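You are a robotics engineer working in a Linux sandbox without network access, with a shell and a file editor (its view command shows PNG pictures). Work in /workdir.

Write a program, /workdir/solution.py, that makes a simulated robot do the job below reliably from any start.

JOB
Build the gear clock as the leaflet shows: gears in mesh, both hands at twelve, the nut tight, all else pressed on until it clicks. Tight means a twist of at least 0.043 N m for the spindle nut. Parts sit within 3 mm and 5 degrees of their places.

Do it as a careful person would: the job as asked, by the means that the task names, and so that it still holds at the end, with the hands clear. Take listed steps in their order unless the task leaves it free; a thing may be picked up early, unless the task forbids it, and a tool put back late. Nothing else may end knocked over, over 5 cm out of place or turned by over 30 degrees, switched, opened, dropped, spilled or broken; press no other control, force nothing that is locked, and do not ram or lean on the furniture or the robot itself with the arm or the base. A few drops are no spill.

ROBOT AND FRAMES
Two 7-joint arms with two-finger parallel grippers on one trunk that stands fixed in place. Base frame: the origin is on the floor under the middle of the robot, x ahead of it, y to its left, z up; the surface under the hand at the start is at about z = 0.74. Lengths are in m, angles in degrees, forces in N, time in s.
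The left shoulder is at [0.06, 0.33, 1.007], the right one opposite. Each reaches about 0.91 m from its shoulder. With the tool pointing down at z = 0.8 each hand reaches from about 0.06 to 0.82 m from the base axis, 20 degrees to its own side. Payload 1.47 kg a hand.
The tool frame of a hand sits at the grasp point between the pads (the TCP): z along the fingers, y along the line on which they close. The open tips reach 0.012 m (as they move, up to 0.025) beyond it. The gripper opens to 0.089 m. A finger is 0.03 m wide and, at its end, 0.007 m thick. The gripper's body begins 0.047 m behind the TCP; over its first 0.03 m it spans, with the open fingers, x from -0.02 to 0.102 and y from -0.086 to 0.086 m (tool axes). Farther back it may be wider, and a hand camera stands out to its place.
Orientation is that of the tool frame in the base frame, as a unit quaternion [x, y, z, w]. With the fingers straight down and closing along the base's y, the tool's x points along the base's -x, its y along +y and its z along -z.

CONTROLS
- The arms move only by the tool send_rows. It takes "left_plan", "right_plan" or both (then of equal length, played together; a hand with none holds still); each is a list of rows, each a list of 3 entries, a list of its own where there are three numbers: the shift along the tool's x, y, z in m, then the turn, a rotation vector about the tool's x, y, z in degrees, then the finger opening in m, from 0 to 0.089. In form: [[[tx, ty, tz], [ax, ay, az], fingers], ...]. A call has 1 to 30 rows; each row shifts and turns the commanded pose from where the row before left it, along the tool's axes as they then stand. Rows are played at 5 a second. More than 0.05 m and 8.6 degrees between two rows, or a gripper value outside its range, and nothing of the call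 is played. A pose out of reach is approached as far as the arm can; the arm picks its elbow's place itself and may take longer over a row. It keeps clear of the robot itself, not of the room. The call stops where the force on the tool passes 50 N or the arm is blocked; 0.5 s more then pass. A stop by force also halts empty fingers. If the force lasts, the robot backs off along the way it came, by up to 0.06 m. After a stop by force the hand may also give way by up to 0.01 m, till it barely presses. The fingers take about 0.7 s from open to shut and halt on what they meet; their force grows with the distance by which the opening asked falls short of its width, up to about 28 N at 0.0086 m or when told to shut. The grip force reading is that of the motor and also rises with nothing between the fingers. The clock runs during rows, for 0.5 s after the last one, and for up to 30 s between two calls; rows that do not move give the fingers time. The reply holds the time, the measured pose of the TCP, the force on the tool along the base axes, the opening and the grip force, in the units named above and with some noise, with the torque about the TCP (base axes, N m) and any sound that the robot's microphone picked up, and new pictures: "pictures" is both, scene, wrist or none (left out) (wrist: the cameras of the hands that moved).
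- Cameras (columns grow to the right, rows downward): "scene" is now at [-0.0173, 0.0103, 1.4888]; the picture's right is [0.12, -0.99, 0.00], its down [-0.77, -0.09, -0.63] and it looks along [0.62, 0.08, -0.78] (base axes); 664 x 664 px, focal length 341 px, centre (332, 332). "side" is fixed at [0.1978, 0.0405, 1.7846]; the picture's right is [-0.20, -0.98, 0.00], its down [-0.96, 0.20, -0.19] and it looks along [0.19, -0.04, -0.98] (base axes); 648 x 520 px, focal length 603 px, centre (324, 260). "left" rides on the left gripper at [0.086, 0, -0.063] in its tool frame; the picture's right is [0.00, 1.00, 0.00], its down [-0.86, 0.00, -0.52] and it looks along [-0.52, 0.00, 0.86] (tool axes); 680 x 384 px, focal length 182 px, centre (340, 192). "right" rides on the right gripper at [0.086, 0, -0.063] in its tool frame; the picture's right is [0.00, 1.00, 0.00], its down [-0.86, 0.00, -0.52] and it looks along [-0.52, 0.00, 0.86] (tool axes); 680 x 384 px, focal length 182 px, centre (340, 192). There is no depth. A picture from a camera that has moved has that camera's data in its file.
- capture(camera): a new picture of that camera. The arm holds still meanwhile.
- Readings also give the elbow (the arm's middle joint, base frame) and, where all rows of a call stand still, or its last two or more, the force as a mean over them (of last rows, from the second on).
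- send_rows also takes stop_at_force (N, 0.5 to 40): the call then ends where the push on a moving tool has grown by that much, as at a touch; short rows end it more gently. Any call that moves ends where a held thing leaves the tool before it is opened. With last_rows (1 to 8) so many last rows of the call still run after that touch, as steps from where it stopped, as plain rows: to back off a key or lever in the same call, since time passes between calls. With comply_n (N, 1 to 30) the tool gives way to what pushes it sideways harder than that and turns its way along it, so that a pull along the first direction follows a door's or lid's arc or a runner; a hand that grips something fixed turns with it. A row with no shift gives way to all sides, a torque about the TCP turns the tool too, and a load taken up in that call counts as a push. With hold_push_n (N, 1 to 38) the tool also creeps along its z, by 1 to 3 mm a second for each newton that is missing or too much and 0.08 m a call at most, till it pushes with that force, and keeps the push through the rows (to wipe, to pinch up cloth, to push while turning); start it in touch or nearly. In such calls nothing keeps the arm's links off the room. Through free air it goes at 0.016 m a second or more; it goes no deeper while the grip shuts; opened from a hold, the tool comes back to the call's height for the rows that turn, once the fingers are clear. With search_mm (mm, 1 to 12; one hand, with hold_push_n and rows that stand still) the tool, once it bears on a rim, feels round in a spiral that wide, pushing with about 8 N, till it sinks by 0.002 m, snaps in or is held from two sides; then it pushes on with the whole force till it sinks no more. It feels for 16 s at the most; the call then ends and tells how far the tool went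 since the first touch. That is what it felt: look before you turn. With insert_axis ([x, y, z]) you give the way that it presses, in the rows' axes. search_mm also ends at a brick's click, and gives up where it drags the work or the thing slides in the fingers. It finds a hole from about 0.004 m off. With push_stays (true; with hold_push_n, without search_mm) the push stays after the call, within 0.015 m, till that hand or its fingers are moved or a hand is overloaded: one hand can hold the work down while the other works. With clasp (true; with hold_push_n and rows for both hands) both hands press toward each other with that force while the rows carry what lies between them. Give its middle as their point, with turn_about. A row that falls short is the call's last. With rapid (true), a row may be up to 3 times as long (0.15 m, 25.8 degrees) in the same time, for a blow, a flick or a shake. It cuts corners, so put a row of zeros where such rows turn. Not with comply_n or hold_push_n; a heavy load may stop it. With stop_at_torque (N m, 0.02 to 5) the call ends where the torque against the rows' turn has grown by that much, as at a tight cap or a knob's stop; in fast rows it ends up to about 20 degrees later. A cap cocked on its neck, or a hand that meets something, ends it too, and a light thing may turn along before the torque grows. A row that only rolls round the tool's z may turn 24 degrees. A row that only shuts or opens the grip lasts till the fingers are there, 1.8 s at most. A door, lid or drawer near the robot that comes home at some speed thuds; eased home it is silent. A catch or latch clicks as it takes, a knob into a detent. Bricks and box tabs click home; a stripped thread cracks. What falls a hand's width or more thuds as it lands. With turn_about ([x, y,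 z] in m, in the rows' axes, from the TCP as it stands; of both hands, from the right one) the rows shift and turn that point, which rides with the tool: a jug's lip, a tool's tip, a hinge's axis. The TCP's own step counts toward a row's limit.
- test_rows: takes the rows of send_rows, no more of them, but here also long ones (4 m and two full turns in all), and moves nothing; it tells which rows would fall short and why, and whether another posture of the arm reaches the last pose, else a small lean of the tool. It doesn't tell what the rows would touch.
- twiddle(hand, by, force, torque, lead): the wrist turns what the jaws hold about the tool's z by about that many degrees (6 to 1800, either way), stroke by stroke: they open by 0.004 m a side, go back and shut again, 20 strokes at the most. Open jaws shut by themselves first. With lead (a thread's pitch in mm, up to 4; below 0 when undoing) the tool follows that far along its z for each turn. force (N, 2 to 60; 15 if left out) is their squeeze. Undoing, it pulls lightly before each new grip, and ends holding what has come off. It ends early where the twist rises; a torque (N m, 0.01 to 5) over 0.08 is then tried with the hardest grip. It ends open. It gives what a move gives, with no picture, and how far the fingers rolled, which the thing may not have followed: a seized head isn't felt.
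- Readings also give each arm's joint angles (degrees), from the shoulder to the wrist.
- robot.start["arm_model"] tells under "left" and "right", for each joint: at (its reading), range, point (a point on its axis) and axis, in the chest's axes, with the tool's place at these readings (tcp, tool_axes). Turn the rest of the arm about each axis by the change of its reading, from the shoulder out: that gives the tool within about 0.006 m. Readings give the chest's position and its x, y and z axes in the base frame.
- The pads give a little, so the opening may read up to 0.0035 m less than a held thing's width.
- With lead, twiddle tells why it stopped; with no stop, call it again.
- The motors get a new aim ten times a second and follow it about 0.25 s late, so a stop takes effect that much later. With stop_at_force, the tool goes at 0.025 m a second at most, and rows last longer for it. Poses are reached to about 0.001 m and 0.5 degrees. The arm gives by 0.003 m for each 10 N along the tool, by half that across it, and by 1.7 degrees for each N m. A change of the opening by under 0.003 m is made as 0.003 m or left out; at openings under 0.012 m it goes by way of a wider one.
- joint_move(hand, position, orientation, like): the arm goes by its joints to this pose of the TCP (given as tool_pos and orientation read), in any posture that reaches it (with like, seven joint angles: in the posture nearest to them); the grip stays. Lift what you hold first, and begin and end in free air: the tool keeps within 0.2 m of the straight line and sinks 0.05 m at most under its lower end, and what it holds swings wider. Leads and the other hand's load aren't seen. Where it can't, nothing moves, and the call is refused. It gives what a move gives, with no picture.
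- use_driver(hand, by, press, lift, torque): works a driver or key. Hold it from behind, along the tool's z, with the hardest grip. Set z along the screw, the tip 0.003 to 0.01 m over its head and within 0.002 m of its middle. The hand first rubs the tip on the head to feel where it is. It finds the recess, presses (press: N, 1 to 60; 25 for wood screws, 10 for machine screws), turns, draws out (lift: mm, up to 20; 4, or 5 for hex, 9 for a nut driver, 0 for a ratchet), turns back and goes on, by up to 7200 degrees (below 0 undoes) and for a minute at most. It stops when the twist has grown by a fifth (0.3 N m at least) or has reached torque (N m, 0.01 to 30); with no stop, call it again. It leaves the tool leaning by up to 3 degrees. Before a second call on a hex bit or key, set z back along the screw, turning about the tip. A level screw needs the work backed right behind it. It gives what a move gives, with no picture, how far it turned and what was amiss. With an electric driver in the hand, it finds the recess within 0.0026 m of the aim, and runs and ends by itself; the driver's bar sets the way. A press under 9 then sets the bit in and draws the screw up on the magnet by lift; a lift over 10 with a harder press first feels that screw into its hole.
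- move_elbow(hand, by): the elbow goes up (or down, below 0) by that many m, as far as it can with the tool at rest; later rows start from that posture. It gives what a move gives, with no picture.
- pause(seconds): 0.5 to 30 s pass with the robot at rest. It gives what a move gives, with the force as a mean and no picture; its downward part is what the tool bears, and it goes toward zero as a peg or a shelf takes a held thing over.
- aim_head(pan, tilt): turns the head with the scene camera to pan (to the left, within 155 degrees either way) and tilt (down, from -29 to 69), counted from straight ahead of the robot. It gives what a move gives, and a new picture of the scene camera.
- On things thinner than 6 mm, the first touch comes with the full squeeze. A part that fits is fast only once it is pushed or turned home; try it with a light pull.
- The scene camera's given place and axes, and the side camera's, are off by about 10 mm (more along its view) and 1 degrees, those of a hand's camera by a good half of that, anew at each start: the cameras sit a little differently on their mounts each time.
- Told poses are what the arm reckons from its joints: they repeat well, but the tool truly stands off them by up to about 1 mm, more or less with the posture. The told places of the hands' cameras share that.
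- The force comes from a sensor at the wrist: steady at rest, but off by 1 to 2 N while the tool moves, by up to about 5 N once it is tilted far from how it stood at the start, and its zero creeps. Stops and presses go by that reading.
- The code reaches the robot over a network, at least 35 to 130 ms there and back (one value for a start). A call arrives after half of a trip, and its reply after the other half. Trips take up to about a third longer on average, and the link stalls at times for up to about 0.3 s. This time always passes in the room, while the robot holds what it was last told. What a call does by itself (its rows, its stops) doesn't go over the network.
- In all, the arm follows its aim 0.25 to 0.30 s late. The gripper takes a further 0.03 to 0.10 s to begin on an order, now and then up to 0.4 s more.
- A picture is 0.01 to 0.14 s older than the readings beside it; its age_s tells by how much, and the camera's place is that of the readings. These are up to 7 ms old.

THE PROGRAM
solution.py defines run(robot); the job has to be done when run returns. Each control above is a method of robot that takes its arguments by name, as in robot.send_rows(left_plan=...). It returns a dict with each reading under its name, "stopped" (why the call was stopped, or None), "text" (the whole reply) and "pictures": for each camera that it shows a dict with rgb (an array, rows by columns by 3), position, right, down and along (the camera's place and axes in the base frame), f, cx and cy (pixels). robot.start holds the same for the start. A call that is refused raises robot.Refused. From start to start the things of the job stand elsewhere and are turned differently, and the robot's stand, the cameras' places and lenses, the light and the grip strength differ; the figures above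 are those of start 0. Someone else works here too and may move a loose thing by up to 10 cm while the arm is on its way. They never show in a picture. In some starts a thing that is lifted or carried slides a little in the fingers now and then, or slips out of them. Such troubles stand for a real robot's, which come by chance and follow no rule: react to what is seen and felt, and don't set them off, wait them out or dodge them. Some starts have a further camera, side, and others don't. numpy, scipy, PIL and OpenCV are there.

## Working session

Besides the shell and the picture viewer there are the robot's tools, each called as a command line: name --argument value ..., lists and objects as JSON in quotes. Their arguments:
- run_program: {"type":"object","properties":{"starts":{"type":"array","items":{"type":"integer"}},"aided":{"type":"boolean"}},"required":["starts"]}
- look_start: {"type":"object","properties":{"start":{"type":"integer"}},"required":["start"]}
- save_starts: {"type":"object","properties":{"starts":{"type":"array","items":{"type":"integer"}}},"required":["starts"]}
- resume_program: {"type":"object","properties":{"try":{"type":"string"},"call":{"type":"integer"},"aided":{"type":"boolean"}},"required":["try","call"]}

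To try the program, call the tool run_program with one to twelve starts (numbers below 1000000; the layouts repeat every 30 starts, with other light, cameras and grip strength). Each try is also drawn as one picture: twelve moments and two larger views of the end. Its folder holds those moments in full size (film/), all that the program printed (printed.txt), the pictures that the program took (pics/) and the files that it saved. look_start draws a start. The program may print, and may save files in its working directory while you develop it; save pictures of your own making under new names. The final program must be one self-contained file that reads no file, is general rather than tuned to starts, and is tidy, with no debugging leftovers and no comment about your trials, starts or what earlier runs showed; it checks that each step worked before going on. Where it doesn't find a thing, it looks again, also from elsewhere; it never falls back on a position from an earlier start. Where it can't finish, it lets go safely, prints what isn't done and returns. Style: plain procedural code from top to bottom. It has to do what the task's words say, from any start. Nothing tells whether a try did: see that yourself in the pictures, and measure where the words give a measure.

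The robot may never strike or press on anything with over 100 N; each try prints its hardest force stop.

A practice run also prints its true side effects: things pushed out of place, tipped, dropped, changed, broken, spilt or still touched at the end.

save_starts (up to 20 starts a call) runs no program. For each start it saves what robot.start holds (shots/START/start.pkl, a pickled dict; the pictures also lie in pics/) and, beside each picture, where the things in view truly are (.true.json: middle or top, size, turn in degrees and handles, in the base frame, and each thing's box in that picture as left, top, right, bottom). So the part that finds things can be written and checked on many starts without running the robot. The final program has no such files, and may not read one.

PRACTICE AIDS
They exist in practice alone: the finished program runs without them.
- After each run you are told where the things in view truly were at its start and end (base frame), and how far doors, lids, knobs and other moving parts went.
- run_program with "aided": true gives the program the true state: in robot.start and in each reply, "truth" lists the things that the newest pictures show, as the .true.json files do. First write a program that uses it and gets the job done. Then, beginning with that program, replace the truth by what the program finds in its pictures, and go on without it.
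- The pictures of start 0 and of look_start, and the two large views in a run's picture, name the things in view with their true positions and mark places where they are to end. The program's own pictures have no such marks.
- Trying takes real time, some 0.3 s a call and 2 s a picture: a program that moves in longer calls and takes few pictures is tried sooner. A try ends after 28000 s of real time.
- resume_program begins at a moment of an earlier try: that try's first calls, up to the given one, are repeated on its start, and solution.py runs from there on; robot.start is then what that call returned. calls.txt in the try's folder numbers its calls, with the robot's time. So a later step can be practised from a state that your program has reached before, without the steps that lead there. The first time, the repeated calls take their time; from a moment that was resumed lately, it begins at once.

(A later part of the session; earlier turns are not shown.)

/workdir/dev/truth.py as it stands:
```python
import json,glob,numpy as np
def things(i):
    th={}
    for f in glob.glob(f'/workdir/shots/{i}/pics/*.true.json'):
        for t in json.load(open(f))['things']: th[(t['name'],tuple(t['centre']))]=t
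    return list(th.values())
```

```bash
cd /workdir && cat src/20_pictures.py src/30_plaque.py
```

```text
# Pictures

def make_view(picture, mount=np.zeros(6)):
    u, _, v = np.linalg.svd(np.array([picture["right"], picture["down"], picture["along"]]).T)
    rgb = cv2.GaussianBlur(picture["rgb"].astype(np.float32), (0, 0), 0.5)
    view = dict(told_eye=1000 * np.array(picture["position"]), told_axes=u @ v, f=picture["f"],
                centre=np.array([picture["cx"], picture["cy"]]) - 0.5, rgb=rgb, edges=edge_field(rgb))
    return mounted(view, mount)


def mounted(view, mount):
    """The view with its camera shifted and turned on its mount."""
    axes = view["told_axes"]
    return dict(view, eye=view["told_eye"] + axes @ mount[:3], axes=axes @ turned(mount[3:]))


def project(view, points):
    local = (points - view["eye"]) @ view["axes"]
    return local[..., :2] / np.maximum(local[..., 2:], 1e-3) * view["f"] + view["centre"]


def in_picture(view, pixels):
    height, width = view["rgb"].shape[:2]
    return ((pixels > 3) & (pixels < [width - 4, height - 4])).all(-1)


def sample(image, pixels):
    """Bilinear samples of an image at any array of pixel positions."""
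    flat = np.clip(pixels, -9, 9999).astype(np.float32).reshape(-1, 2)
    padded = np.zeros((-(-len(flat) // 1024) * 1024, 2), np.float32)
    padded[:len(flat)] = flat
    values = cv2.remap(image, padded.reshape(-1, 1024, 2), None, cv2.INTER_LINEAR, borderMode=cv2.BORDER_REPLICATE)
    return values.reshape((-1,) + image.shape[2:])[:len(flat)].reshape(pixels.shape[:-1] + image.shape[2:])


def level_grid(centre, half, step):
    """A square of points at the height of its centre."""
    shifts = step * np.arange(-(half // step), half // step + 1)
    return centre[:3] + np.stack(np.meshgrid(shifts, shifts, [0], indexing="ij"), -1)[:, :, 0]


def drawn(view, outline, poses):
    """Of each rib the point that the camera sees against the background, its pixel and the normal there."""
    out, ribs = outline[:, 0], outline[:, 1:]
    eye = (view["eye"] - poses[..., :3])[..., None, :] @ spin(poses[..., 3])
    sight = eye - ribs[:, 0]
    outward = (ribs * out[:, None]).sum(-1) * sight[..., 2:] - ribs[..., 2] * (out * sight).sum(-1, keepdims=True)
    points = ribs[np.arange(len(ribs)), outward.argmax(-1)]
    pixels = project(view, placed(points, poses))
    along = unit(project(view, placed(points + 0.1 * np.cross(UP, out), poses)) - pixels)
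    return points, pixels, along[..., ::-1] * [-1, 1]


def find_edges(view, pixels, normals, reach, tint=None):
    """Offsets along the normals to the nearest clear edge, and which of them are clear."""
    steps = np.arange(-reach - 1, reach + 1.01, 0.25)
    colours = sample(view["rgb"], pixels[:, None] + steps[:, None] * normals[:, None])
    change = colours[:, :-4] - colours[:, 4:]
    strength = np.linalg.norm(change, axis=-1) if tint is None else change @ tint
    steps = steps[2:-2]
    best = (strength * np.exp(-0.5 * (steps / reach) ** 2))[:, 2:-2].argmax(1) + 2
    peak = strength[np.arange(len(best)), best]
    weight = np.clip(strength - 0.6 * peak[:, None], 0, None) * (abs(steps - steps[best, None]) < 1.3)
    offsets = (weight * steps).sum(1) / (weight.sum(1) + 1e-9)
    return offsets, (peak > 8) & in_picture(view, pixels)


def fit_outline(scene, outline, start, spread, reaches, tint=None, prior=None):
    """Fits parameters so that an outline lies on the edges in the pictures.

    scene(parameters) lists (view, pose) pairs; spread is the width of the prior for each parameter.
    Returns the parameters and, per pair, which outline points lie on an edge.
    """
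    values, spread = np.array(start, float), np.array(spread, float)
    prior = values if prior is None else prior
    for reach in reaches:
        matches = []
        for view, pose in scene(values):
            points, pixels, normals = drawn(view, outline, pose)
            offsets, clear = find_edges(view, pixels, normals, reach, tint)
            matches.append((points, pixels + offsets[:, None] * normals, normals, clear))

        def misses(trial):
            return np.concatenate([((project(view, placed(points, pose)) - found) * normals).sum(1)
                                   for (view, pose), (points, found, normals, _) in zip(scene(trial), matches)])

        clear = np.concatenate([match[3] for match in matches])
        scale = max(0.35, reach / 4)
        miss = misses(values)
        slope = np.stack([(misses(values + step) - miss) / 1e-3 for step in 1e-3 * np.eye(len(values))], 1)
        slope[~clear] = 0
        change = np.zeros(len(values))
        for _ in range(4):
            weight = 0.3 / (scale ** 2 + (miss + slope @ change) ** 2)
            change = -np.linalg.solve(slope.T @ (slope * weight[:, None]) + np.diag(spread ** -2),
                                      slope.T @ (weight * miss) + (values - prior) / spread ** 2)
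        values = values + change
    return values, (clear & (abs(misses(values)) < 0.6)).reshape(len(matches), -1)


def edge_field(rgb):
    """Per pixel, the edge's direction as a doubled angle, with a length that nears 1 for strong edges."""
    gx, gy = cv2.Scharr(rgb, -1, 1, 0) / 23, cv2.Scharr(rgb, -1, 0, 1) / 23
    field = np.stack([(gx * gx - gy * gy).sum(-1), 2 * (gx * gy).sum(-1)], -1)
    strength = np.sqrt(np.linalg.norm(field, axis=-1, keepdims=True))
    return (unit(field) * strength / (strength + 12)).astype(np.float32)


def edge_scores(view, outline, poses, blur=0.3):
    """For each pose, how well the outline lies on edges of its own direction."""
    field = cv2.GaussianBlur(view["edges"], (0, 0), blur)
    _, pixels, normals = drawn(view, outline, poses)
    x, y = normals[..., 0], normals[..., 1]
    found = sample(field, pixels)
    return ((found[..., 0] * (x * x - y * y) + found[..., 1] * 2 * x * y) * in_picture(view, pixels)).mean(-1)


def around(pose, reach, step, turns=(0,)):
    shifts = np.arange(-reach, reach + 1e-6, step)
    return pose + np.array([[x, y, 0, turn] for turn in turns for x in shifts for y in shifts])


# Seeing the plaque

def spot_plaque(view, centre, half):
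    """The rough pose of a teal board with a pale dial near a point, or None."""
    grid = level_grid(centre, half + 160, 4)
    pixels = project(view, grid)
    colours = sample(view["rgb"], pixels)
    seen = in_picture(view, pixels)
    teal = np.log((colours[..., 1:].min(-1) + 15) / (colours[..., 0] + 15))
    warm, cold = np.percentile(teal[seen], [10, 99])
    teal = (np.clip((teal - 0.35 * warm - 0.65 * cold) / (0.15 * (cold - warm)), -1, 1) * seen).astype(np.float32)
    best, pose = 0.9, None
    for yaw in range(0, 360, 4):
        local = level_grid(STILL, 160, 4) @ spin(yaw)
        beyond = (abs(local[..., :2]) - [125, 85]).max(-1)
        dial = apart(local, DIAL) < 59
        board, fringe = (beyond < 0) & ~dial, (beyond > 0) & (beyond < 16)
        pattern = board / board.sum() - dial / dial.sum() / 2 - fringe / fringe.sum() / 2
        scores = cv2.matchTemplate(teal, pattern.astype(np.float32), cv2.TM_CCORR)
        if scores.max() > best:
            row, column = np.unravel_index(scores.argmax(), scores.shape)
            best, pose = scores.max(), np.r_[grid[row + 40, column + 40], yaw]
    log("spot", best, pose)  #dev
    return pose


def fit_plaque(view, guess, spread, reaches):
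    """The plaque's pose from its dial, washers and border, or None if too little of them fits."""
    pose, fitting = fit_outline(lambda trial: [(view, trial)], PLAQUE, guess, spread, reaches, WARM)
    log("  plaque", pose, fitting[0, :120].sum(), fitting[0, 120:216].sum(), fitting[0, 216:].sum())  #dev
    return pose if fitting[0, :120].sum() >= 25 and fitting[0, 216:].sum() >= 40 else None


def see_plaque(view, near, height_spread):
    """Finds the plaque afresh in a picture of a hand's camera."""
    pose = spot_plaque(view, near, 120)
    if pose is None:
        return None
    return fit_plaque(view, pose, [8, 8, height_spread, 4], [10, 8, 6, 4, 3, 2, 1.5, 1.5])


def fit_mount(sightings, height):
    """The plaque's pose and the camera's error on its mount, from (view, pose as seen) pairs."""
    corners = np.array([[x, y, 0] for x in (-90, 0, 90) for y in (-60, 0, 60)])
    prior = np.r_[sightings[0][1][:2], height, sightings[0][1][3], np.zeros(6)]
    spread = np.array([30, 30, 0.01, 5, 6, 6, 6, 0.7, 0.7, 0.7])

    def scene(trial):
        return [(mounted(view, trial[4:]), trial[:4]) for view, _ in sightings]

    def misses(trial):
        gaps = [(placed(corners, pose) - view["eye"]) @ view["axes"] - (placed(corners, seen) - old["eye"]) @ old["axes"]
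                for (view, pose), (old, seen) in zip(scene(trial), sightings)]
        return np.r_[np.ravel(gaps), (trial - prior) / spread]

    rough = least_squares(misses, prior, loss="soft_l1").x
    values, fitting = fit_outline(scene, PLAQUE, rough, spread, [4, 3, 2, 1.5, 1.5, 1.2], WARM, prior)
    log("mount", rough, values, fitting.sum(1))  #dev
    return values[:4], values[4:], fitting.sum(1).min() > 100
```

```bash
cd /workdir && cat src/40_find.py src/50_motion.py dev/log.py dev/data.py
```

```text
# Seeing the parts

def tone_of(colours):
    logs = np.log(colours + 5)
    return np.stack([logs[..., 0] - logs[..., 1], logs[..., 2] - logs[..., 1], logs[..., 1]], -1)


def tone_at(view, points):
    return tone_of(np.median(sample(view["rgb"], project(view, points)), 0))


def tone_gap(a, b):
    return np.linalg.norm((a - b) * [1, 1, 0.22], axis=-1)


def disc(radii, height):
    return np.concatenate([ring(radius, [(0, height)], 16)[:, 1] for radius in radii])


def fit_part(view, part, guess, reach, swing, spread=(2, 2, 0.01, 5)):
    """A part's pose within a reach and a swing of a guess, and how well its outline fits there."""
    swing = min(swing, part.period / 2)
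    turns = np.linspace(-swing, swing, 1 + 2 * int(np.ceil(swing / 4)))
    poses = around(guess, reach, 1, turns)
    pose = poses[edge_scores(view, part.outline, poses, 0.6).argmax()]
    pose, _ = fit_outline(lambda trial: [(view, trial)], part.outline, pose, spread, [1.5, 1.2, 1.2])
    return pose, edge_scores(view, part.outline, pose)


def stands_alone(view, part, pose):
    """The share of a ring round a part that shows no edges."""
    _, pixels, _ = drawn(view, ring(part.radius + 5, [(0, 0), (0, 0.7 * part.height)], 32), pose)
    return np.mean(np.linalg.norm(sample(view["edges"], pixels), axis=-1) < 0.4)


def spot_parts(view, white, name, centre, half):
    """Poses of all upright parts of a kind that stand near a point, at its height."""
    part = PARTS[name]
    grid = level_grid(centre, half, 2)
    core = disc(part.width * np.array([0.15, 0.25, 0.35]), 0.7 * part.height)
    near = tone_of(sample(cv2.medianBlur(view["rgb"], 5), project(view, grid + core.mean(0)))) - white
    likely = cv2.dilate((tone_gap(near, part.tone) < 0.3).astype(np.uint8), np.ones((3, 3))) > 0
    likely &= in_picture(view, project(view, grid))
    if not likely.any():
        return []
    scores = np.zeros(likely.shape, np.float32)
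    scores[likely] = edge_scores(view, part.rough, np.c_[grid[likely], np.zeros(likely.sum())], 1)
    peaks = (scores == cv2.dilate(scores, np.ones((7, 7)))) & (scores > 0.1)
    found = []
    for point in grid[peaks][np.argsort(-scores[peaks])[:12]]:
        pose, score = fit_part(view, part, np.r_[point, 0], 2, 180)
        tone = tone_at(view, placed(core, pose)) - white
        rivals = [fit_part(view, other, pose, 1, 180)[1] - 0.5 * tone_gap(tone, other.tone) for other in PARTS.values()
                  if other is not part and score > 0.3 and tone_gap(tone, other.tone) < 0.25]
        gap = tone_gap(tone, part.tone)
        if "CANDS" in globals(): CANDS.append((name, pose, score, gap, stands_alone(view, part, pose), max(rivals, default=0)))  #dev
        if score > 0.3 and gap < 0.22 and score - 0.5 * gap > max(rivals, default=0) and stands_alone(view, part, pose) > 0.5:
            found.append(pose)
    return found


# Moving an arm

def make_arm(robot, name, side):
    arm = SimpleNamespace(robot=robot, name=name, side=side, shoulder=np.array([60, 330 * side]), mount=np.zeros(6))
    read(arm, robot.start)
    arm.aim, arm.aim_axes, arm.opening = arm.at, arm.axes, min(arm.gap, 89)
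    return arm


def read(arm, reply):
    """Takes the arm's readings from a reply."""
    arm.at = 1000 * np.array(reply[arm.name + "_tool_pos"])
    arm.axes = Rotation.from_quat(reply[arm.name + "_orientation"]).as_matrix()
    arm.gap = 1000 * reply[arm.name + "_finger_gap"]
    arm.twist = reply[arm.name + "_moment"][2]
    arm.joints = reply[arm.name + "_joint angles"]
    arm.stopped = reply.get("stopped")
    arm.clicked = "snap" in str(reply.get("heard"))
    if reply.get("heard") or (arm.stopped and "as much as was asked" not in arm.stopped): log("   !!", reply.get("heard"), arm.stopped)  #dev


def play(arm, rows, **options):
    plan = [[(shift / 1000).tolist(), turn.tolist(), arm.opening / 1000] for shift, turn in rows]
    read(arm, arm.robot.send_rows(**{arm.name + "_plan": plan}, **options))


def facing(yaw):
    """Tool axes with the fingers straight down; at yaw 0 the camera is on the robot's side."""
    return spin(yaw) @ DOWN


def yaw_of(axes):
    return bearing(-axes[:, 0])


def glide(arm, goal, axes=None, step=40, turn_step=8, rest=1, **options):
    """Moves the tool on a straight line and keeps track of the commanded pose. Tells if it ran to the end."""
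    start, start_axes = arm.aim, arm.aim_axes
    way = np.asarray(goal, float) - start
    turn = STILL if axes is None else turn_of(start_axes.T @ axes)
    count = max(1, int(np.ceil(max(np.linalg.norm(way) / step, np.linalg.norm(turn) / turn_step))))
    rows = [((start_axes @ turned(turn * i / count)).T @ way / count, turn / count) for i in range(count)]
    rows += [(STILL, STILL)] * rest
    share = 1
    for first in range(0, len(rows), 30):
        play(arm, rows[first:first + 30], **options)
        if arm.stopped:
            whole, done = np.r_[way, turn], np.r_[arm.at - start, turn_of(start_axes.T @ arm.axes)]
            share = np.clip(done @ whole / (whole @ whole + 1e-9), -1, 1)
            break
    arm.aim, arm.aim_axes = start + share * way, start_axes @ turned(share * turn)
    return not arm.stopped


def go(arm, goal, yaw=None, step=40):
    """Moves through free air, by the short way round the robot's side. Tells if the tool got there."""
    axes = arm.aim_axes if yaw is None else facing(yaw)
    if yaw is not None and abs(yaw - yaw_of(arm.aim_axes)) > 170:
        glide(arm, (arm.aim + goal) / 2, facing((yaw + yaw_of(arm.aim_axes)) / 2), step, rest=0)
    for _ in range(3):
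        glide(arm, goal, axes, step)
        if np.linalg.norm(arm.at - goal) < 3 and np.linalg.norm(turn_of(arm.axes.T @ axes)) < 2:
            return True
        log("   go short", arm.name, goal, arm.at, turn_of(arm.axes.T @ axes), arm.joints)  #dev
        play(arm, [(STILL, STILL)] * 3)
        arm.aim, arm.aim_axes = arm.at, arm.axes
    return False


def set_fingers(arm, opening):
    arm.opening = opening
    play(arm, [(STILL, STILL)] * 2)


def lower(arm, depth, force, step=2):
    """Goes straight down until the push has grown by a force. Tells if it met something."""
    return not glide(arm, arm.aim - depth * UP, step=step, rest=0, stop_at_force=force)


def look(arm):
    return make_view(arm.robot.capture(camera=arm.name)["pictures"][arm.name], arm.mount)


def within_reach(arm, point, reach):
    """The point, drawn toward the shoulder if it lies farther from it than the reach."""
    way = point[:2] - arm.shoulder
    return np.r_[arm.shoulder + unit(way) * min(np.linalg.norm(way), reach), point[2]]


def easy_yaw(arm, point):
    """A yaw that keeps the camera on the robot's side and the wrist away from its limit."""
    return arm.side * max(0, arm.side * bearing(point[:2] - arm.shoulder) + 40)


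def park_place(arm):
    return np.array([300.0, 300 * arm.side, 980])


def unwind(arm):
    """Draws the arm back and gives it a posture with the elbow up and room to turn the wrist."""
    go(arm, park_place(arm), arm.side * (40 if arm.joints[6] < 0 else -40))
    axes = facing(40 * arm.side)
    read(arm, arm.robot.joint_move(hand=arm.name, position=(park_place(arm) / 1000).tolist(),
                                   orientation=Rotation.from_matrix(axes).as_quat().tolist(),
                                   like=[7, -45, 0, 150, 0, 70, -135]))
    arm.aim, arm.aim_axes = park_place(arm), axes
    log("unwound", arm.at, arm.joints)  #dev


np.set_printoptions(suppress=True, linewidth=220, precision=2)
def log(*a):
    with open('log.txt', 'a') as f: print(*[round(float(x), 2) if isinstance(x, (float, np.floating)) else x for x in a], file=f)
import json,glob,pickle,cv2,numpy as np,sys
sys.path.insert(0,'/workdir/dev')
from truth import things
def load(f):
    p=json.load(open(f[:-4]+'.json')); p['rgb']=cv2.imread(f)[:,:,::-1].copy(); return p
def yaw(t): return [v for k,v in t.items() if 'turn' in k or 'yaw' in k][0]
def sp(d): c,s=np.cos(np.radians(d)),np.sin(np.radians(d)); return np.array([[c,-s],[s,c]])
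def layout(i):
    """list of (kind, x, y, yaw) and the plaque"""
    T=things(i%30); out=[]
    for t in T:
        n=t['name']; c=1000*np.array(t['centre'][:2])
        if 'plaque' in n: pl=np.r_[c,759,yaw(t)]; continue
        k='cap' if 'cap' in n else 'pearl' if 'pearl' in n else n.split()[0]
        out.append((k,*c,yaw(t)))
    cr=[o for o in out if o[0]=='cream']
    if cr:
        c=np.array(cr[0][1:3]); R=sp(cr[0][3]+97)
        for k,p in (('teal',(406.5,-253.7)),('hour',(485.6,-150.55)),('minute',(479.2,-202.2)),('nut',(475.2,-256.1))):
            out.append((k,*(c+R@(np.array(p)-(413.4,-196.2))),cr[0][3]+90))
    return out,pl
```

View /workdir/start0/pics/000_scene.png

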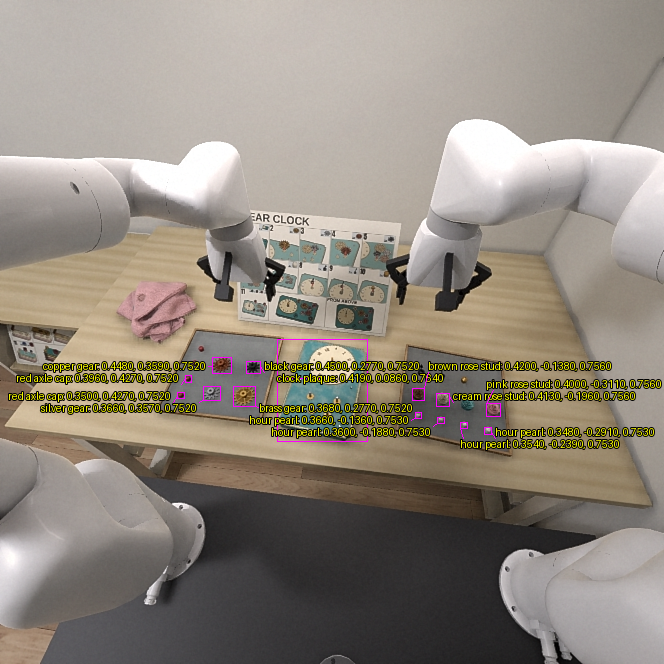

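```bash
cd /workdir && cat dev/e6.py dev/t8.py dev/t9.py dev/truth.py; ls runs runs/011_start24 runs/011_start24/pics; cat runs/011_start24/log.txt | head -80
```

```text
def run(robot):
    arms=[make_arm(robot,'left',1),make_arm(robot,'right',-1)]
    for arm in arms: unwind(arm)
    plaque=spot_plaque(make_view(robot.capture(camera='scene')['pictures']['scene']),np.array([500,0,759.]),300)
    for arm in arms:
        sightings=[]
        for yaw,h in ((15,150),(70,150),(125,150),(125,75),(70,75),(15,75)):
            p=within_reach(arm,plaque[:3]+h*UP,640)
            go(arm,p,arm.side*yaw); v=look(arm); log(arm.at,arm.joints)
            pose=see_plaque(v,plaque[:3],8)
            if pose is not None: sightings.append((v,pose))
        pl,arm.mount,ok=fit_mount(sightings,759)
        spot=min((on_plaque(pl,s) for s in BARE_SPOTS),key=lambda p:apart(p,arm.shoulder))
        arm.opening=0; go(arm,spot+75*UP,easy_yaw(arm,spot)); go(arm,spot+38*UP)
        t=lower(arm,25,3,1); log('touch',t,arm.at,arm.at[2]-25.1, arm.at-arm.aim)
        go(arm,spot+75*UP); arm.opening=89
        log('RESULT',arm.name,list(pl),list(arm.mount))
        for dx,dy,h in ((0,270,140),(-40,220,75),(60,300,75)):
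            p=within_reach(arm,plaque[:3]+[dx,dy*arm.side,h],660)
            arm.opening=89 if h>100 else 36
            go(arm,p,easy_yaw(arm,p)); look(arm); log(arm.at,arm.joints)
        go(arm,park_place(arm),40*arm.side)
import sys,pickle,time; sys.path.insert(0,'dev')
for f in ('10_head','15_parts','20_pictures','30_plaque','40_find'): exec(open(f'src/{f}.py').read())
from data import *
import re
np.set_printoptions(suppress=True, linewidth=220, precision=2)
def log(*a): pass
T={k:[] for k in PARTS}; F={k:[] for k in PARTS}
for run in sys.argv[1:]:
    st=int(run.split('start')[1]); parts,pl=layout(st)
    res={l.split()[1]:[float(x) for x in re.findall(r'float64\((.*?)\)',l)] for l in open(f'runs/{run}/log.txt') if l.startswith('RESULT')}
    for h in ('left','right'):
        fs=sorted(glob.glob(f'runs/{run}/pics/*_{h}.png')); m=np.array(res[h][4:])
        white=tone_at(make_view(load(fs[1]),m),placed(disc([22,28],2.3)+[*DIAL,0],pl))
        for f in fs[-3:]:
            v=make_view(load(f),m); c=np.r_[(v['eye']+v['axes'][:,2]*150)[:2],746.5]
            for name in PARTS:
                CANDS=[]; t0=time.time(); found=spot_parts(v,white,name,c,170); dt=time.time()-t0
                mine=[p for p in parts if p[0]==name.split()[0]]
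                for _,pose,score,gap,alone,riv in CANDS:
                    ok=any(apart(pose,p[1:3])<3.5 for p in mine); acc=any(pose is q for q in found)
                    (T if ok else F)[name].append((score,gap,alone,riv,acc))
                    if acc and not ok: print('FALSE',f,name,pose,np.array([score,gap,alone,riv]))
                for p in mine:
                    px=project(v,np.array([*p[1:3],746]))
                    if 20<px[0]<660 and 20<px[1]<205 and abs(np.array(p[1:3])-c[:2]).max()<160 and not any(apart(q,p[1:3])<3.5 for q in found): print('MISS',f,name,px,[np.array(x[2:]) for x in CANDS if apart(x[1],p[1:3])<5])
                if dt>1.5: print('slow',name,dt)
for k in PARTS:
    t=np.array(T[k]); f=np.array(F[k]).reshape(-1,5); f=f[f[:,1]<.25]
    print(k,len(t),'score',np.percentile(t[:,0],[0,50,100]),'gap',t[:,1].max().round(2),'alone',t[:,2].min().round(2),'lead',(t[:,0]-.5*t[:,1]-t[:,3]).min().round(2),'| false',np.sort(f[:,0])[-4:])
import sys,pickle,time; sys.path.insert(0,'dev')
for f in ('10_head','15_parts','20_pictures'): exec(open(f'src/{f}.py').read())
from data import *
def clutter(rgb):
    logs=np.log(cv2.GaussianBlur(rgb,(0,0),0.7)+20)
    gx,gy=cv2.Scharr(logs,-1,1,0)/32,cv2.Scharr(logs,-1,0,1)/32
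    busy=np.sqrt((gx*gx+gy*gy).sum(-1))>0.035
    busy=cv2.morphologyEx(busy.astype(np.uint8),cv2.MORPH_CLOSE,np.ones((3,3)))
    _,labels,stats,_=cv2.connectedComponentsWithStats(1-busy,connectivity=4)
    return (labels==0)|(stats[labels,cv2.CC_STAT_AREA]<400)
ims=[]
for f in ['011_start24/pics/033_left','011_start24/pics/038_left','011_start24/pics/063_right','011_start11/pics/038_left','011_start11/pics/061_right','011_start11/pics/063_right']:
    v=make_view(load(f'runs/{f}.png')); m=clutter(v['rgb'])
    im=v['rgb'].copy(); im[~m]=im[~m]*.3+[0,120,0]
    ims.append(im[:300,:,::-1].astype('u1'))
cv2.imwrite('dev/a.png',np.vstack([np.hstack(ims[:3]),np.hstack(ims[3:])]))
L=pickle.load(open('runs/005_start0/log.pkl','rb'))
ims=[]
M=np.array([0.49,-1.12,0.32,-0.34,0.06,0.66])
for p in L:
    if p['tag']!='parts' or p['cam']!='right': continue
    v=make_view(p,M)
    for c in ((413.4,-196.2),(406.5,-253.7)):
        pose=np.array([*c,746,0.]); px=project(v,pose[:3]+[0,0,10])
        if not(40<px[0]<640 and 40<px[1]<230): continue
        x0,y0=(px-32).astype(int); im=cv2.resize(p['rgb'][y0:y0+64,x0:x0+64,::-1],None,fx=5,fy=5,interpolation=cv2.INTER_CUBIC)
        for q in drawn(v,PARTS['teal rose'].outline,pose)[1]: cv2.circle(im,tuple(((q-[x0,y0]+.5)*5).astype(int)),1,(0,0,255),-1)
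        ims.append(im)
print(len(ims)); ims=(ims*3)[:12]
cv2.imwrite('dev/b.png',np.vstack([np.hstack(ims[:6]),np.hstack(ims[6:])]))
import json,glob,numpy as np
def things(i):
    th={}
    for f in glob.glob(f'/workdir/shots/{i}/pics/*.true.json'):
        for t in json.load(open(f))['things']: th[(t['name'],tuple(t['centre']))]=t
    return list(th.values())
runs:
003_start0
004_start0
005_start0
006_start0
007_start0
008_start0
009_start0
010_start0
011_start11
011_start24

runs/011_start24:
calls.txt
film
film.png
log.txt
pics
printed.txt
solution.py

runs/011_start24/pics:
000_left.json
000_left.png
000_right.json
000_right.png
000_scene.json
000_scene.png
000_side.json
000_side.png
011_scene.json
011_scene.png
013_left.json
013_left.png
016_left.json
016_left.png
018_left.json
018_left.png
020_left.json
020_left.png
023_left.json
023_left.png
025_left.json
025_left.png
033_left.json
033_left.png
035_left.json
035_left.png
038_left.json
038_left.png
042_right.json
042_right.png
044_right.json
044_right.png
046_right.json
046_right.png
049_right.json
049_right.png
051_right.json
051_right.png
054_right.json
054_right.png
061_right.json
061_right.png
063_right.json
063_right.png
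066_right.json
066_right.png
unwound [300.2 300.4 980.1] [8.8, -48.7, -1.5, 153.6, -1.0, 74.9, -131.8]
   !! None stopped in row 7 (right hand): the arm was blocked; the commanded pose is now the measured one
   go short right [ 300. -300.  980.] [ 315.9 -280.3  984.4] [0.29 0.14 4.83] [30.2, -46.1, -15.3, 150.4, -11.2, 74.6, -122.5]
   !! None stopped in row 2 (right hand): the arm was blocked; the commanded pose is now the measured one
   go short right [ 300. -300.  980.] [ 309.6 -287.8  982.8] [0.15 0.07 2.8 ] [25.3, -47.1, -12.3, 151.6, -9.3, 74.9, -123.5]
unwound [ 300.  -300.2  980.2] [8.6, -48.7, -1.2, 153.6, -0.9, 75.1, -132.0]
spot 1.54 [596. 112. 759. 268.]
[596.8 113.2 910. ] [18.1, 23.5, 4.6, 95.6, -2.1, 60.7, -141.6]
spot 1.49 [620.  96. 759. 268.]
  plaque [616.52  97.16 763.39 269.56] 101 85 208
[596.8 113.2 910.1] [24.1, 23.5, -2.5, 95.4, 1.1, 60.9, -88.4]
spot 1.49 [620. 100. 759. 268.]
  plaque [619.53  99.04 763.54 269.38] 97 88 205
[596.9 113.1 909.9] [30.0, 23.8, -9.5, 95.4, 4.5, 61.0, -35.5]
spot 1.47 [620. 104. 759. 272.]
  plaque [620.17 102.67 762.85 269.39] 111 95 203
[596.4 113.5 834.2] [29.2, 29.2, -8.4, 100.3, 5.4, 50.8, -36.2]
spot 1.4 [620. 104. 759. 272.]
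  plaque [619.66 102.09 763.29 269.32] 91 78 145
[597.2 112.9 834.9] [21.8, 29.1, 0.2, 100.1, 0.0, 50.7, -87.7]
spot 1.43 [620. 104. 759. 268.]
  plaque [618.77  99.07 763.89 269.34] 96 86 159
[597.2 112.7 835.3] [12.5, 29.5, 11.0, 100.0, -6.9, 51.0, -138.4]
spot 1.46 [616. 100. 759. 268.]
  plaque [615.6   98.12 764.21 269.54] 92 62 165
mount [616.37 101.35 759.   269.44   2.78  -0.9    4.46   0.11   0.2    0.08] [616.48 101.2  759.   269.34   1.24  -0.99   4.2    0.06   0.52   0.41] [418 405 403 356 380 375]
touch True [554.7 205.4 782.9] 757.8 [ 1.02  0.47 -0.  ]
RESULT left [np.float64(616.4830447510413), np.float64(101.19777823797835), np.float64(759.0000204347762), np.float64(269.3375007952309)] [np.float64(1.237266328218362), np.float64(-0.990728900235143), np.float64(4.197380907536224), np.float64(0.06277283783693906), np.float64(0.5194781685254785), np.float64(0.40646305173834596)]
[596.  383.5 898.6] [-4.8, 16.7, -1.0, 107.3, 0.6, 55.8, -140.6]
[556.6 332.8 833.6] [-2.0, 15.4, 1.7, 121.1, -0.2, 43.5, -139.5]
[655.6 413.6 832.7] [-7.4, 33.2, -0.9, 93.8, 0.9, 52.8, -140.7]
[553.   77.6 910.3] [29.0, 37.2, 15.5, 75.3, -10.3, 68.6, -119.7]
spot 1.46 [620.  96. 759. 272.]
  plaque [617.31  96.89 764.75 270.19] 106 88 217
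[553.8  77.7 910.1] [34.9, 36.7, 6.8, 75.0, -4.5, 68.4, -68.1]
spot 1.5 [616.  96. 759. 272.]
  plaque [613.1   99.36 764.62 270.33] 113 88 228
[553.2  77.6 910.2] [40.9, 36.7, -1.9, 74.9, 1.2, 68.5, -16.0]
spot 1.36 [612. 100. 759. 268.]
  plaque [612.55 103.66 764.07 270.27] 85 85 180
[553.1  77.4 834.3] [40.6, 40.9, -1.4, 80.6, 1.0, 58.6, -16.1]
spot 1.23 [612. 100. 759. 272.]
  plaque [612.59 104.28 764.95 270.24] 63 82 155
[553.2  77.8 834.6] [34.1, 41.0, 7.5, 80.8, -6.0, 58.4, -67.2]
spot 1.31 [616.  96. 759. 272.]
  plaque [612.28  99.38 765.11 270.36] 103 81 176
[553.6  77.5 835.3] [26.2, 42.0, 18.5, 80.8, -14.4, 59.1, -117.5]
spot 1.37 [620. 100. 759. 272.]
  plaque [616.17  96.9  765.07 270.16] 95 86 177
mount [617.08 102.04 759.   270.38   5.09  -3.23   4.43   0.15  -0.03  -0.15] [616.82 102.68 759.   270.91   5.16  -3.22   4.07   0.15   0.02  -0.66] [418 436 348 277 390 399]
touch True [560.   48.  782.1] 757.0 [ 0.31  0.23 -0.  ]
RESULT right [np.float64(616.823176544444), np.float64(102.68291731171746), np.float64(759.0000246821094), np.float64(270.91154464219966)] [np.float64(5.1585624728287405), np.float64(-3.2221539199201024), np.float64(4.071048986920378), np.float64(0.14688326264162588), np.float64(0.019035791757777917), np.float64(-0.6628945657528658)]
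[ 595.6 -158.   898.8] [2.0, 22.1, 18.1, 100.7, -7.8, 58.4, -134.9]
[ 556.  -107.4  834. ] [6.0, 24.3, 19.9, 109.7, -11.1, 47.6, -132.4]
[ 656.2 -187.8  833.9] [1.6, 36.3, 15.0, 89.9, -10.9, 55.2, -133.3]
```

```bash
cd /workdir && cat dev/mot.py dev/e4.py dev/e5.py; cat runs/011_start24/calls.txt | cut -c1-220 | head -30; cat shots/0/pics/*scene*.true.json | head -c 3000
```

```text
import pickle
np.set_printoptions(suppress=True,linewidth=200,precision=2)
DOWN = np.array([[-1.,0,0],[0,1,0],[0,0,-1]])
Z=[0,0,0]
S={}
LOG=[]
def log(*a):
    with open('log.txt','a') as f: print(*a,file=f)
def pose(h):
    r=S['r']; return 1000*np.array(r[h+'_tool_pos']), Rotation.from_quat(r[h+'_orientation']).as_matrix()
def extra(r): return {k:v for k,v in r.items() if not k.startswith(('left_','right_','chest','head','text','pictures','clock','stopped','truth','arm_model','left joints','right joints'))}
def show(h,tag=''):
    r=S['r'];p,R=pose(h)
    log(tag,p.round(1),'e',(p-S[h][0]).round(1),Rotation.from_matrix(R@S[h][1].T).as_rotvec(degrees=True).round(1),'t',r['clock'],'F',r[h+'_force'],'M',r[h+'_moment'][2],'gap',round(1000*r[h+'_finger_gap'],1),r[h+'_finger_force'],(r['stopped'] or '')[:110],extra(r) or '')
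def send(h,rows,tag='',**k):
    r=S['robot'].send_rows(**{h+'_plan':[[list(np.array(s)/1000),list(t),g/1000] for s,t,g in rows]},**k); S['r']=r
    p,R=S[h]
    for s,t,g in rows:
        p=p+R@np.array(s); R=R@turned(t)
    S[h]=(p,R); S[h+'g']=rows[-1][2]
    if r['stopped'] or 'hold_push_n' in k: S[h]=(pose(h)[0],pose(h)[1] if any(np.any(t) for s,t,g in rows) else R)
    if tag: show(h,tag)
    return r
def move(h,p,yaw=None,g=None,step=45,wait=1,tag='move',**k):
    if g is None: g=S[h+'g']
    p0,R0=S[h]; p=np.array(p,float)
    R=R0 if yaw is None else spin(yaw)@DOWN
    rv=Rotation.from_matrix(R0.T@R).as_rotvec(degrees=True)
    n=max(1,int(np.ceil(np.linalg.norm(p-p0)/step)),int(np.ceil(np.linalg.norm(rv)/8)))
    rows=[[(R0@turned(rv*i/n)).T@(p-p0)/n,rv/n,g] for i in range(n)]+[[Z,Z,g]]*wait
    while rows:
        r=send(h,rows[:30],**k); rows=rows[30:]
        if r['stopped']: break
    if tag: show(h,tag)
    return r
def snap(cam,tag=''):
    r=S['robot'].capture(camera=cam)
    p=dict(r['pictures'][cam]); p['tag']=tag; p['cam']=cam
    p['read']={k:v for k,v in S['r'].items() if k not in('pictures','truth','arm_model')}
    LOG.append(p)
    return make_view(p,MOUNT.get(cam,np.zeros(6)))
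def init(robot):
    S['robot']=robot; S['r']=dict(robot.start)
    for h in('left','right'): S[h+'g']=min(89,1000*robot.start[h+'_finger_gap']); S[h]=pose(h)
def dump(name='log.pkl'):
    pickle.dump(LOG,open(name,'wb'))
MOUNT=dict(left=np.array([-4.68,0.33,-4.4,-0.24,-0.18,0.07]),right=np.array([0.49,-1.12,0.32,-0.34,0.06,0.66]))
TIP=25.1
PL=np.array([419.7,86.6,759,174.0])
def grab(h,kind,xy,yaw,width,tipz,turn=0):
    move(h,[*xy,830],yaw,width+12,tag='')
    move(h,[*xy,746+tipz+TIP+4],wait=2,tag='')
    p=pose(h)[0]; move(h,S[h][0]+np.r_[np.array(xy)-p[:2],-4],wait=1,tag='at')
    send(h,[[Z,Z,0]]*2,'grip')
    p,R=pose(h); S['held']=np.r_[xy[0]-p[0],xy[1]-p[1],746-p[2],turn]; S['heldyaw']=yaw
    move(h,S[h][0]+[0,0,50],tag='lift')
def hover(h,kind,xy,z,yaw):
    """part's bottom at z over plaque point xy; returns tool xy that centres it"""
    global PL
    held=np.r_[spin(yaw-S['heldyaw'])@S['held'][:3],S['held'][3]+yaw-S['heldyaw']]
    t=placed(np.array([[*xy,z]]),PL)[0]
    move(h,np.r_[(t-held[:3])[:2],S[h][0][2]],yaw,tag='')
    move(h,t-held[:3],wait=2,tag='hover')
    v=snap(h,'hover '+kind); p=pose(h)[0]
    PL,on=fit_outline(lambda x:[(v,x)],PLAQUE,PL,[3,3,1,1],[4,3,2,1.5,1.5],WARM)
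    x,on2=fit_outline(lambda x:[(v,x)],OUT[kind],held+np.r_[p,0],[2,2,.01,5],[2,1.5,1.2,1.2])
    t=placed(np.array([[*xy,z]]),PL)[0]
    log(kind,'plaque',PL,on.sum(),'held shift',spin(-yaw)@(x-held-np.r_[p,0])[:3],'yaw',x[3].round(1),held[3],on2.mean().round(2),'corr',t[:2]-x[:2])
    S['heldz']=held[2]; S['partyaw']=x[3]
    return p[:2]+t[:2]-x[:2]
def align(h,txy,z):
    """goes to told txy with the part's bottom z over the plaque"""
    p=pose(h)[0]; move(h,np.r_[S[h][0][:2]+txy-p[:2],PL[2]+z-S['heldz']],wait=2,tag='')
    for i in range(3):
        p=pose(h)[0]; e=txy-p[:2]; log('  align err',e)
        if np.linalg.norm(e)<0.4: break
        move(h,S[h][0]+np.r_[e*0.8,0],wait=1,tag='')
def lower(h,d,f,step=2):
    n=int(np.ceil(d/step)); r=send(h,[[[0,0,d/n],Z,S[h+'g']]]*n,'lower %g'%f,stop_at_force=f)
    log('     bottom at',(pose(h)[0][2]+S['heldz']-PL[2]).round(1)); return r
def release(h,width):
    send(h,[[Z,Z,width+8]]*2,'open'); move(h,S[h][0]+[0,0,45],tag='')
def run(robot):
    init(robot)
    move('right',[350,-380,1000],-30,tag='')
    h='left'
    G=[('brass',[368.6,277.95],-0.5),('silver',[366.7,357.9],19.7),('copper',[448.8,359.85],8),('black',[450.7,277.9],15.9)]
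    prev=None
    for (k,xy,ph),ax in zip(G,AXLES):
        log('=====',k)
        grab(h,k,xy,30,16,5.5,ph)
        yaw=30; N=TEETH[k]
        if prev:
            n0,ph0,ax0=prev; b=np.degrees(np.arctan2(ax[1]-ax0[1],ax[0]-ax0[0]))+PL[3]
            want=b+180+((b-ph0)*n0+180)/N
            yaw=30+((want-ph)*N+180)%360/N-180/N
        t=hover(h,k,ax,26,yaw); align(h,t,22); lower(h,25,4); lower(h,6,15,1)
        prev=(N,S['partyaw'],ax); release(h,16); snap(h,'after')
    for i,ax in enumerate(AXLES):
        log('===== cap')
        grab(h,'cap',[396.7+46*(i-1),428.05],30,13,2)
        t=hover(h,'cap',ax,26,30); align(h,t+np.array([[0,0],[0.7,0],[0,1.2],[1.8,0]][i]),22); lower(h,12,3,1)
        for f in (8,15,25): lower(h,12,f,1)
        release(h,13); snap(h,'after')
    move(h,[350,420,1000],40,tag='')
    h='right'
    for i,a in enumerate((0,90)):
        log('===== pearl')
        grab(h,'pearl',np.array([359.8,-188.1])+(i-1)*52*spin(-97)[:2,0],-20,12,2)
        ax=DIAL+47*spin(a)[:2,0]
        t=hover(h,'pearl',ax,14,-20); align(h,t+np.array([[0,0],[0,1.2]][i]),10); lower(h,12,3,1)
        for f in (8,15,25): lower(h,12,f,1)
        release(h,12); snap(h,'after')
    for k,xy,w in (('hour',[485.6,-150.55],17),('minute',[479.2,-202.2],14)):
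        log('=====',k)
        grab(h,k,xy,-7,w,2.5,-7)
        t=hover(h,k,DIAL,36,-96); align(h,t,32); lower(h,34,3,1.5)
        for f in (8,15,25): lower(h,12,f,1)
        release(h,w); snap(h,'after')
    log('===== rose')
    grab(h,'rose',[413.4,-196.2],-20,29,2); t=hover(h,'rose',(-1,64),12,-20); align(h,t,8); lower(h,12,3,1)
    for f in (8,15,25): lower(h,12,f,1)
    release(h,29); snap(h,'after')
    log('===== nut')
    grab(h,'nut',[475.2,-256.1],-20,14,2); t=hover(h,'nut',DIAL,36,-20); align(h,t,32); lower(h,14,3,1)
    dump()
def run(robot):
    global PL
    init(robot); h='right'; S[h+'g']=22
    PL=np.array([419.67,86.5,759.1,174.2])
    r=send(h,[[Z,Z,24]]+[[Z,[0,0,-20],24]]*12)
    show(h,'back')
    move(h,[477.6,75.6,759.1+22.2+2+TIP],-20,wait=2)
    snap(h,'x')
    for s in range(5):
        r=send(h,[[Z,Z,0]]*2,'grip')
        for i in range(12):
            r=send(h,[[Z,[0,0,5],0]]*2+[[Z,Z,0]]*2)
            log(s,i,r['right_moment'],r.get('right_mean force'),r.get('heard'),r['right_finger_gap'],r['stopped'],r['right_tool_pos'])
        send(h,[[Z,Z,24]]+[[Z,[0,0,-20],24]]*6)
        snap(h,'x')
    dump()
1 1.9 s send_rows
2 7.6 s joint_move
3 9.5 s send_rows
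4 10.8 s send_rows
5 12.6 s send_rows
6 13.8 s send_rows
7 14.9 s send_rows
8 16.0 s joint_move
9 16.1 s capture
10 19.0 s send_rows
11 19.1 s capture
12 21.5 s send_rows
13 21.6 s capture
14 24.0 s send_rows
15 24.1 s capture
16 25.5 s send_rows
17 25.6 s capture
18 28.1 s send_rows
19 28.1 s capture
20 30.6 s send_rows
21 30.6 s capture
22 32.4 s send_rows
23 33.4 s send_rows
24 37.7 s send_rows
25 38.9 s send_rows
26 40.8 s send_rows
27 40.9 s capture
28 42.4 s send_rows
29 42.5 s capture
30 44.1 s send_rows
{"time_s": 0.0, "things": [{"name": "clock plaque", "centre": [0.419, 0.086, 0.764], "size": [0.25, 0.17, 0.049], "yaw": 174.0, "tilt": 0, "foot_top_z": [0.74, 0.789], "box": [277, 339, 367, 441]}, {"name": "brass gear", "centre": [0.368, 0.277, 0.752], "size": [0.053, 0.053, 0.013], "yaw": 22.0, "tilt": 0, "foot_top_z": [0.746, 0.759], "box": [233, 386, 255, 406]}, {"name": "silver gear", "centre": [0.366, 0.357, 0.752], "size": [0.038, 0.038, 0.013], "yaw": -13.0, "tilt": 0, "foot_top_z": [0.746, 0.759], "box": [203, 386, 220, 400]}, {"name": "copper gear", "centre": [0.448, 0.359, 0.752], "size": [0.047, 0.046, 0.013], "yaw": 8.0, "tilt": 0, "foot_top_z": [0.746, 0.759], "box": [212, 357, 231, 373]}, {"name": "black gear", "centre": [0.45, 0.277, 0.752], "size": [0.035, 0.034, 0.013], "yaw": -20.0, "tilt": 0, "foot_top_z": [0.746, 0.759], "box": [246, 361, 260, 373]}, {"name": "red axle cap", "centre": [0.35, 0.427, 0.752], "size": [0.013, 0.013, 0.012], "yaw": -90.0, "tilt": 0, "foot_top_z": [0.746, 0.758], "box": [177, 392, 184, 398]}, {"name": "red axle cap", "centre": [0.396, 0.427, 0.752], "size": [0.013, 0.013, 0.012], "yaw": -90.0, "tilt": 0, "foot_top_z": [0.746, 0.758], "box": [185, 375, 191, 382]}, {"name": "red axle cap", "centre": [0.442, 0.427, 0.752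], "size": [0.013, 0.013, 0.012], "yaw": -90.0, "tilt": 0, "foot_top_z": [0.746, 0.758]}, {"name": "red axle cap", "centre": [0.488, 0.427, 0.752], "size": [0.013, 0.013, 0.012], "yaw": -90.0, "tilt": 0, "foot_top_z": [0.746, 0.758]}, {"name": "hour pearl", "centre": [0.366, -0.136, 0.753], "size": [0.012, 0.012, 0.014], "yaw": -97.0, "tilt": 0, "foot_top_z": [0.746, 0.76], "box": [415, 412, 421, 418]}, {"name": "hour pearl", "centre": [0.36, -0.188, 0.753], "size": [0.012, 0.012, 0.014], "yaw": -97.0, "tilt": 0, "foot_top_z": [0.746, 0.76], "box": [437, 417, 444, 423]}, {"name": "hour pearl", "centre": [0.354, -0.239, 0.753], "size": [0.012, 0.012, 0.014], "yaw": -97.0, "tilt": 0, "foot_top_z": [0.746, 0.76], "box": [460, 422, 467, 428]}, {"name": "hour pearl", "centre": [0.348, -0.291, 0.753], "size": [0.012, 0.012, 0.014], "yaw": -97.0, "tilt": 0, "foot_top_z": [0.746, 0.76], "box": [484, 427, 491, 434]}, {"name": "cream rose stud", "centre": [0.413, -0.196, 0.756], "size": [0.029, 0.029, 0.021], "yaw": -97.0, "tilt": 0, "foot_top_z": [0.746, 0.766], "box": [436, 393, 449, 406]}, {"name": "pink rose stud", "centre": [0.4, -0.311, 0.756], "size": [0.029, 0.029, 0.021], "yaw": -97.0, "tilt": 0, "foot_top_z": [0.746, 0.766], "box": [486, 403, 500, 416]}, {"name": "brown rose stud", "centre": [0.42, -0.138, 0.756], "size": [0.029, 0.029, 0.021], "yaw": -97.0, "tilt": 0, "foot_top_z": [0.746, 0.766], "box": [412, 388, 424, 400]}]}
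```

```bash
cd /workdir && python3 -c "
import cv2,numpy as np
fs=['011_start24/pics/033_left','011_start24/pics/035_left','011_start24/pics/061_right','011_start24/pics/063_right','011_start11/pics/061_right','011_start11/pics/066_right']
import os
ims=[cv2.imread(f'runs/{f}.png') for f in fs]
cv2.imwrite('dev/a.png',np.vstack([np.hstack(ims[i:i+2]) for i in (0,2,4)]))
"; ls runs/006_start0 runs/006_start0/pics | head -80
```

```text
runs/006_start0:
calls.txt
film
film.png
log.pkl
log.txt
pics
printed.txt
solution.py

runs/006_start0/pics:
000_left.json
000_left.png
000_right.json
000_right.png
000_scene.json
000_scene.png
000_side.json
000_side.png
011_left.json
011_left.png
018_left.json
018_left.png
028_left.json
028_left.png
039_left.json
039_left.png
049_left.json
049_left.png
058_left.json
058_left.png
068_left.json
068_left.png
079_left.json
079_left.png
089_left.json
089_left.png
103_left.json
103_left.png
112_left.json
112_left.png
126_left.json
126_left.png
135_left.json
135_left.png
148_left.json
148_left.png
157_left.json
157_left.png
169_left.json
169_left.png
180_right.json
180_right.png
189_right.json
189_right.png
198_right.json
198_right.png
210_right.json
210_right.png
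219_right.json
219_right.png
230_right.json
230_right.png
239_right.json
239_right.png
249_right.json
249_right.png
257_right.json
257_right.png
269_right.json
269_right.png
278_right.json
278_right.png
```

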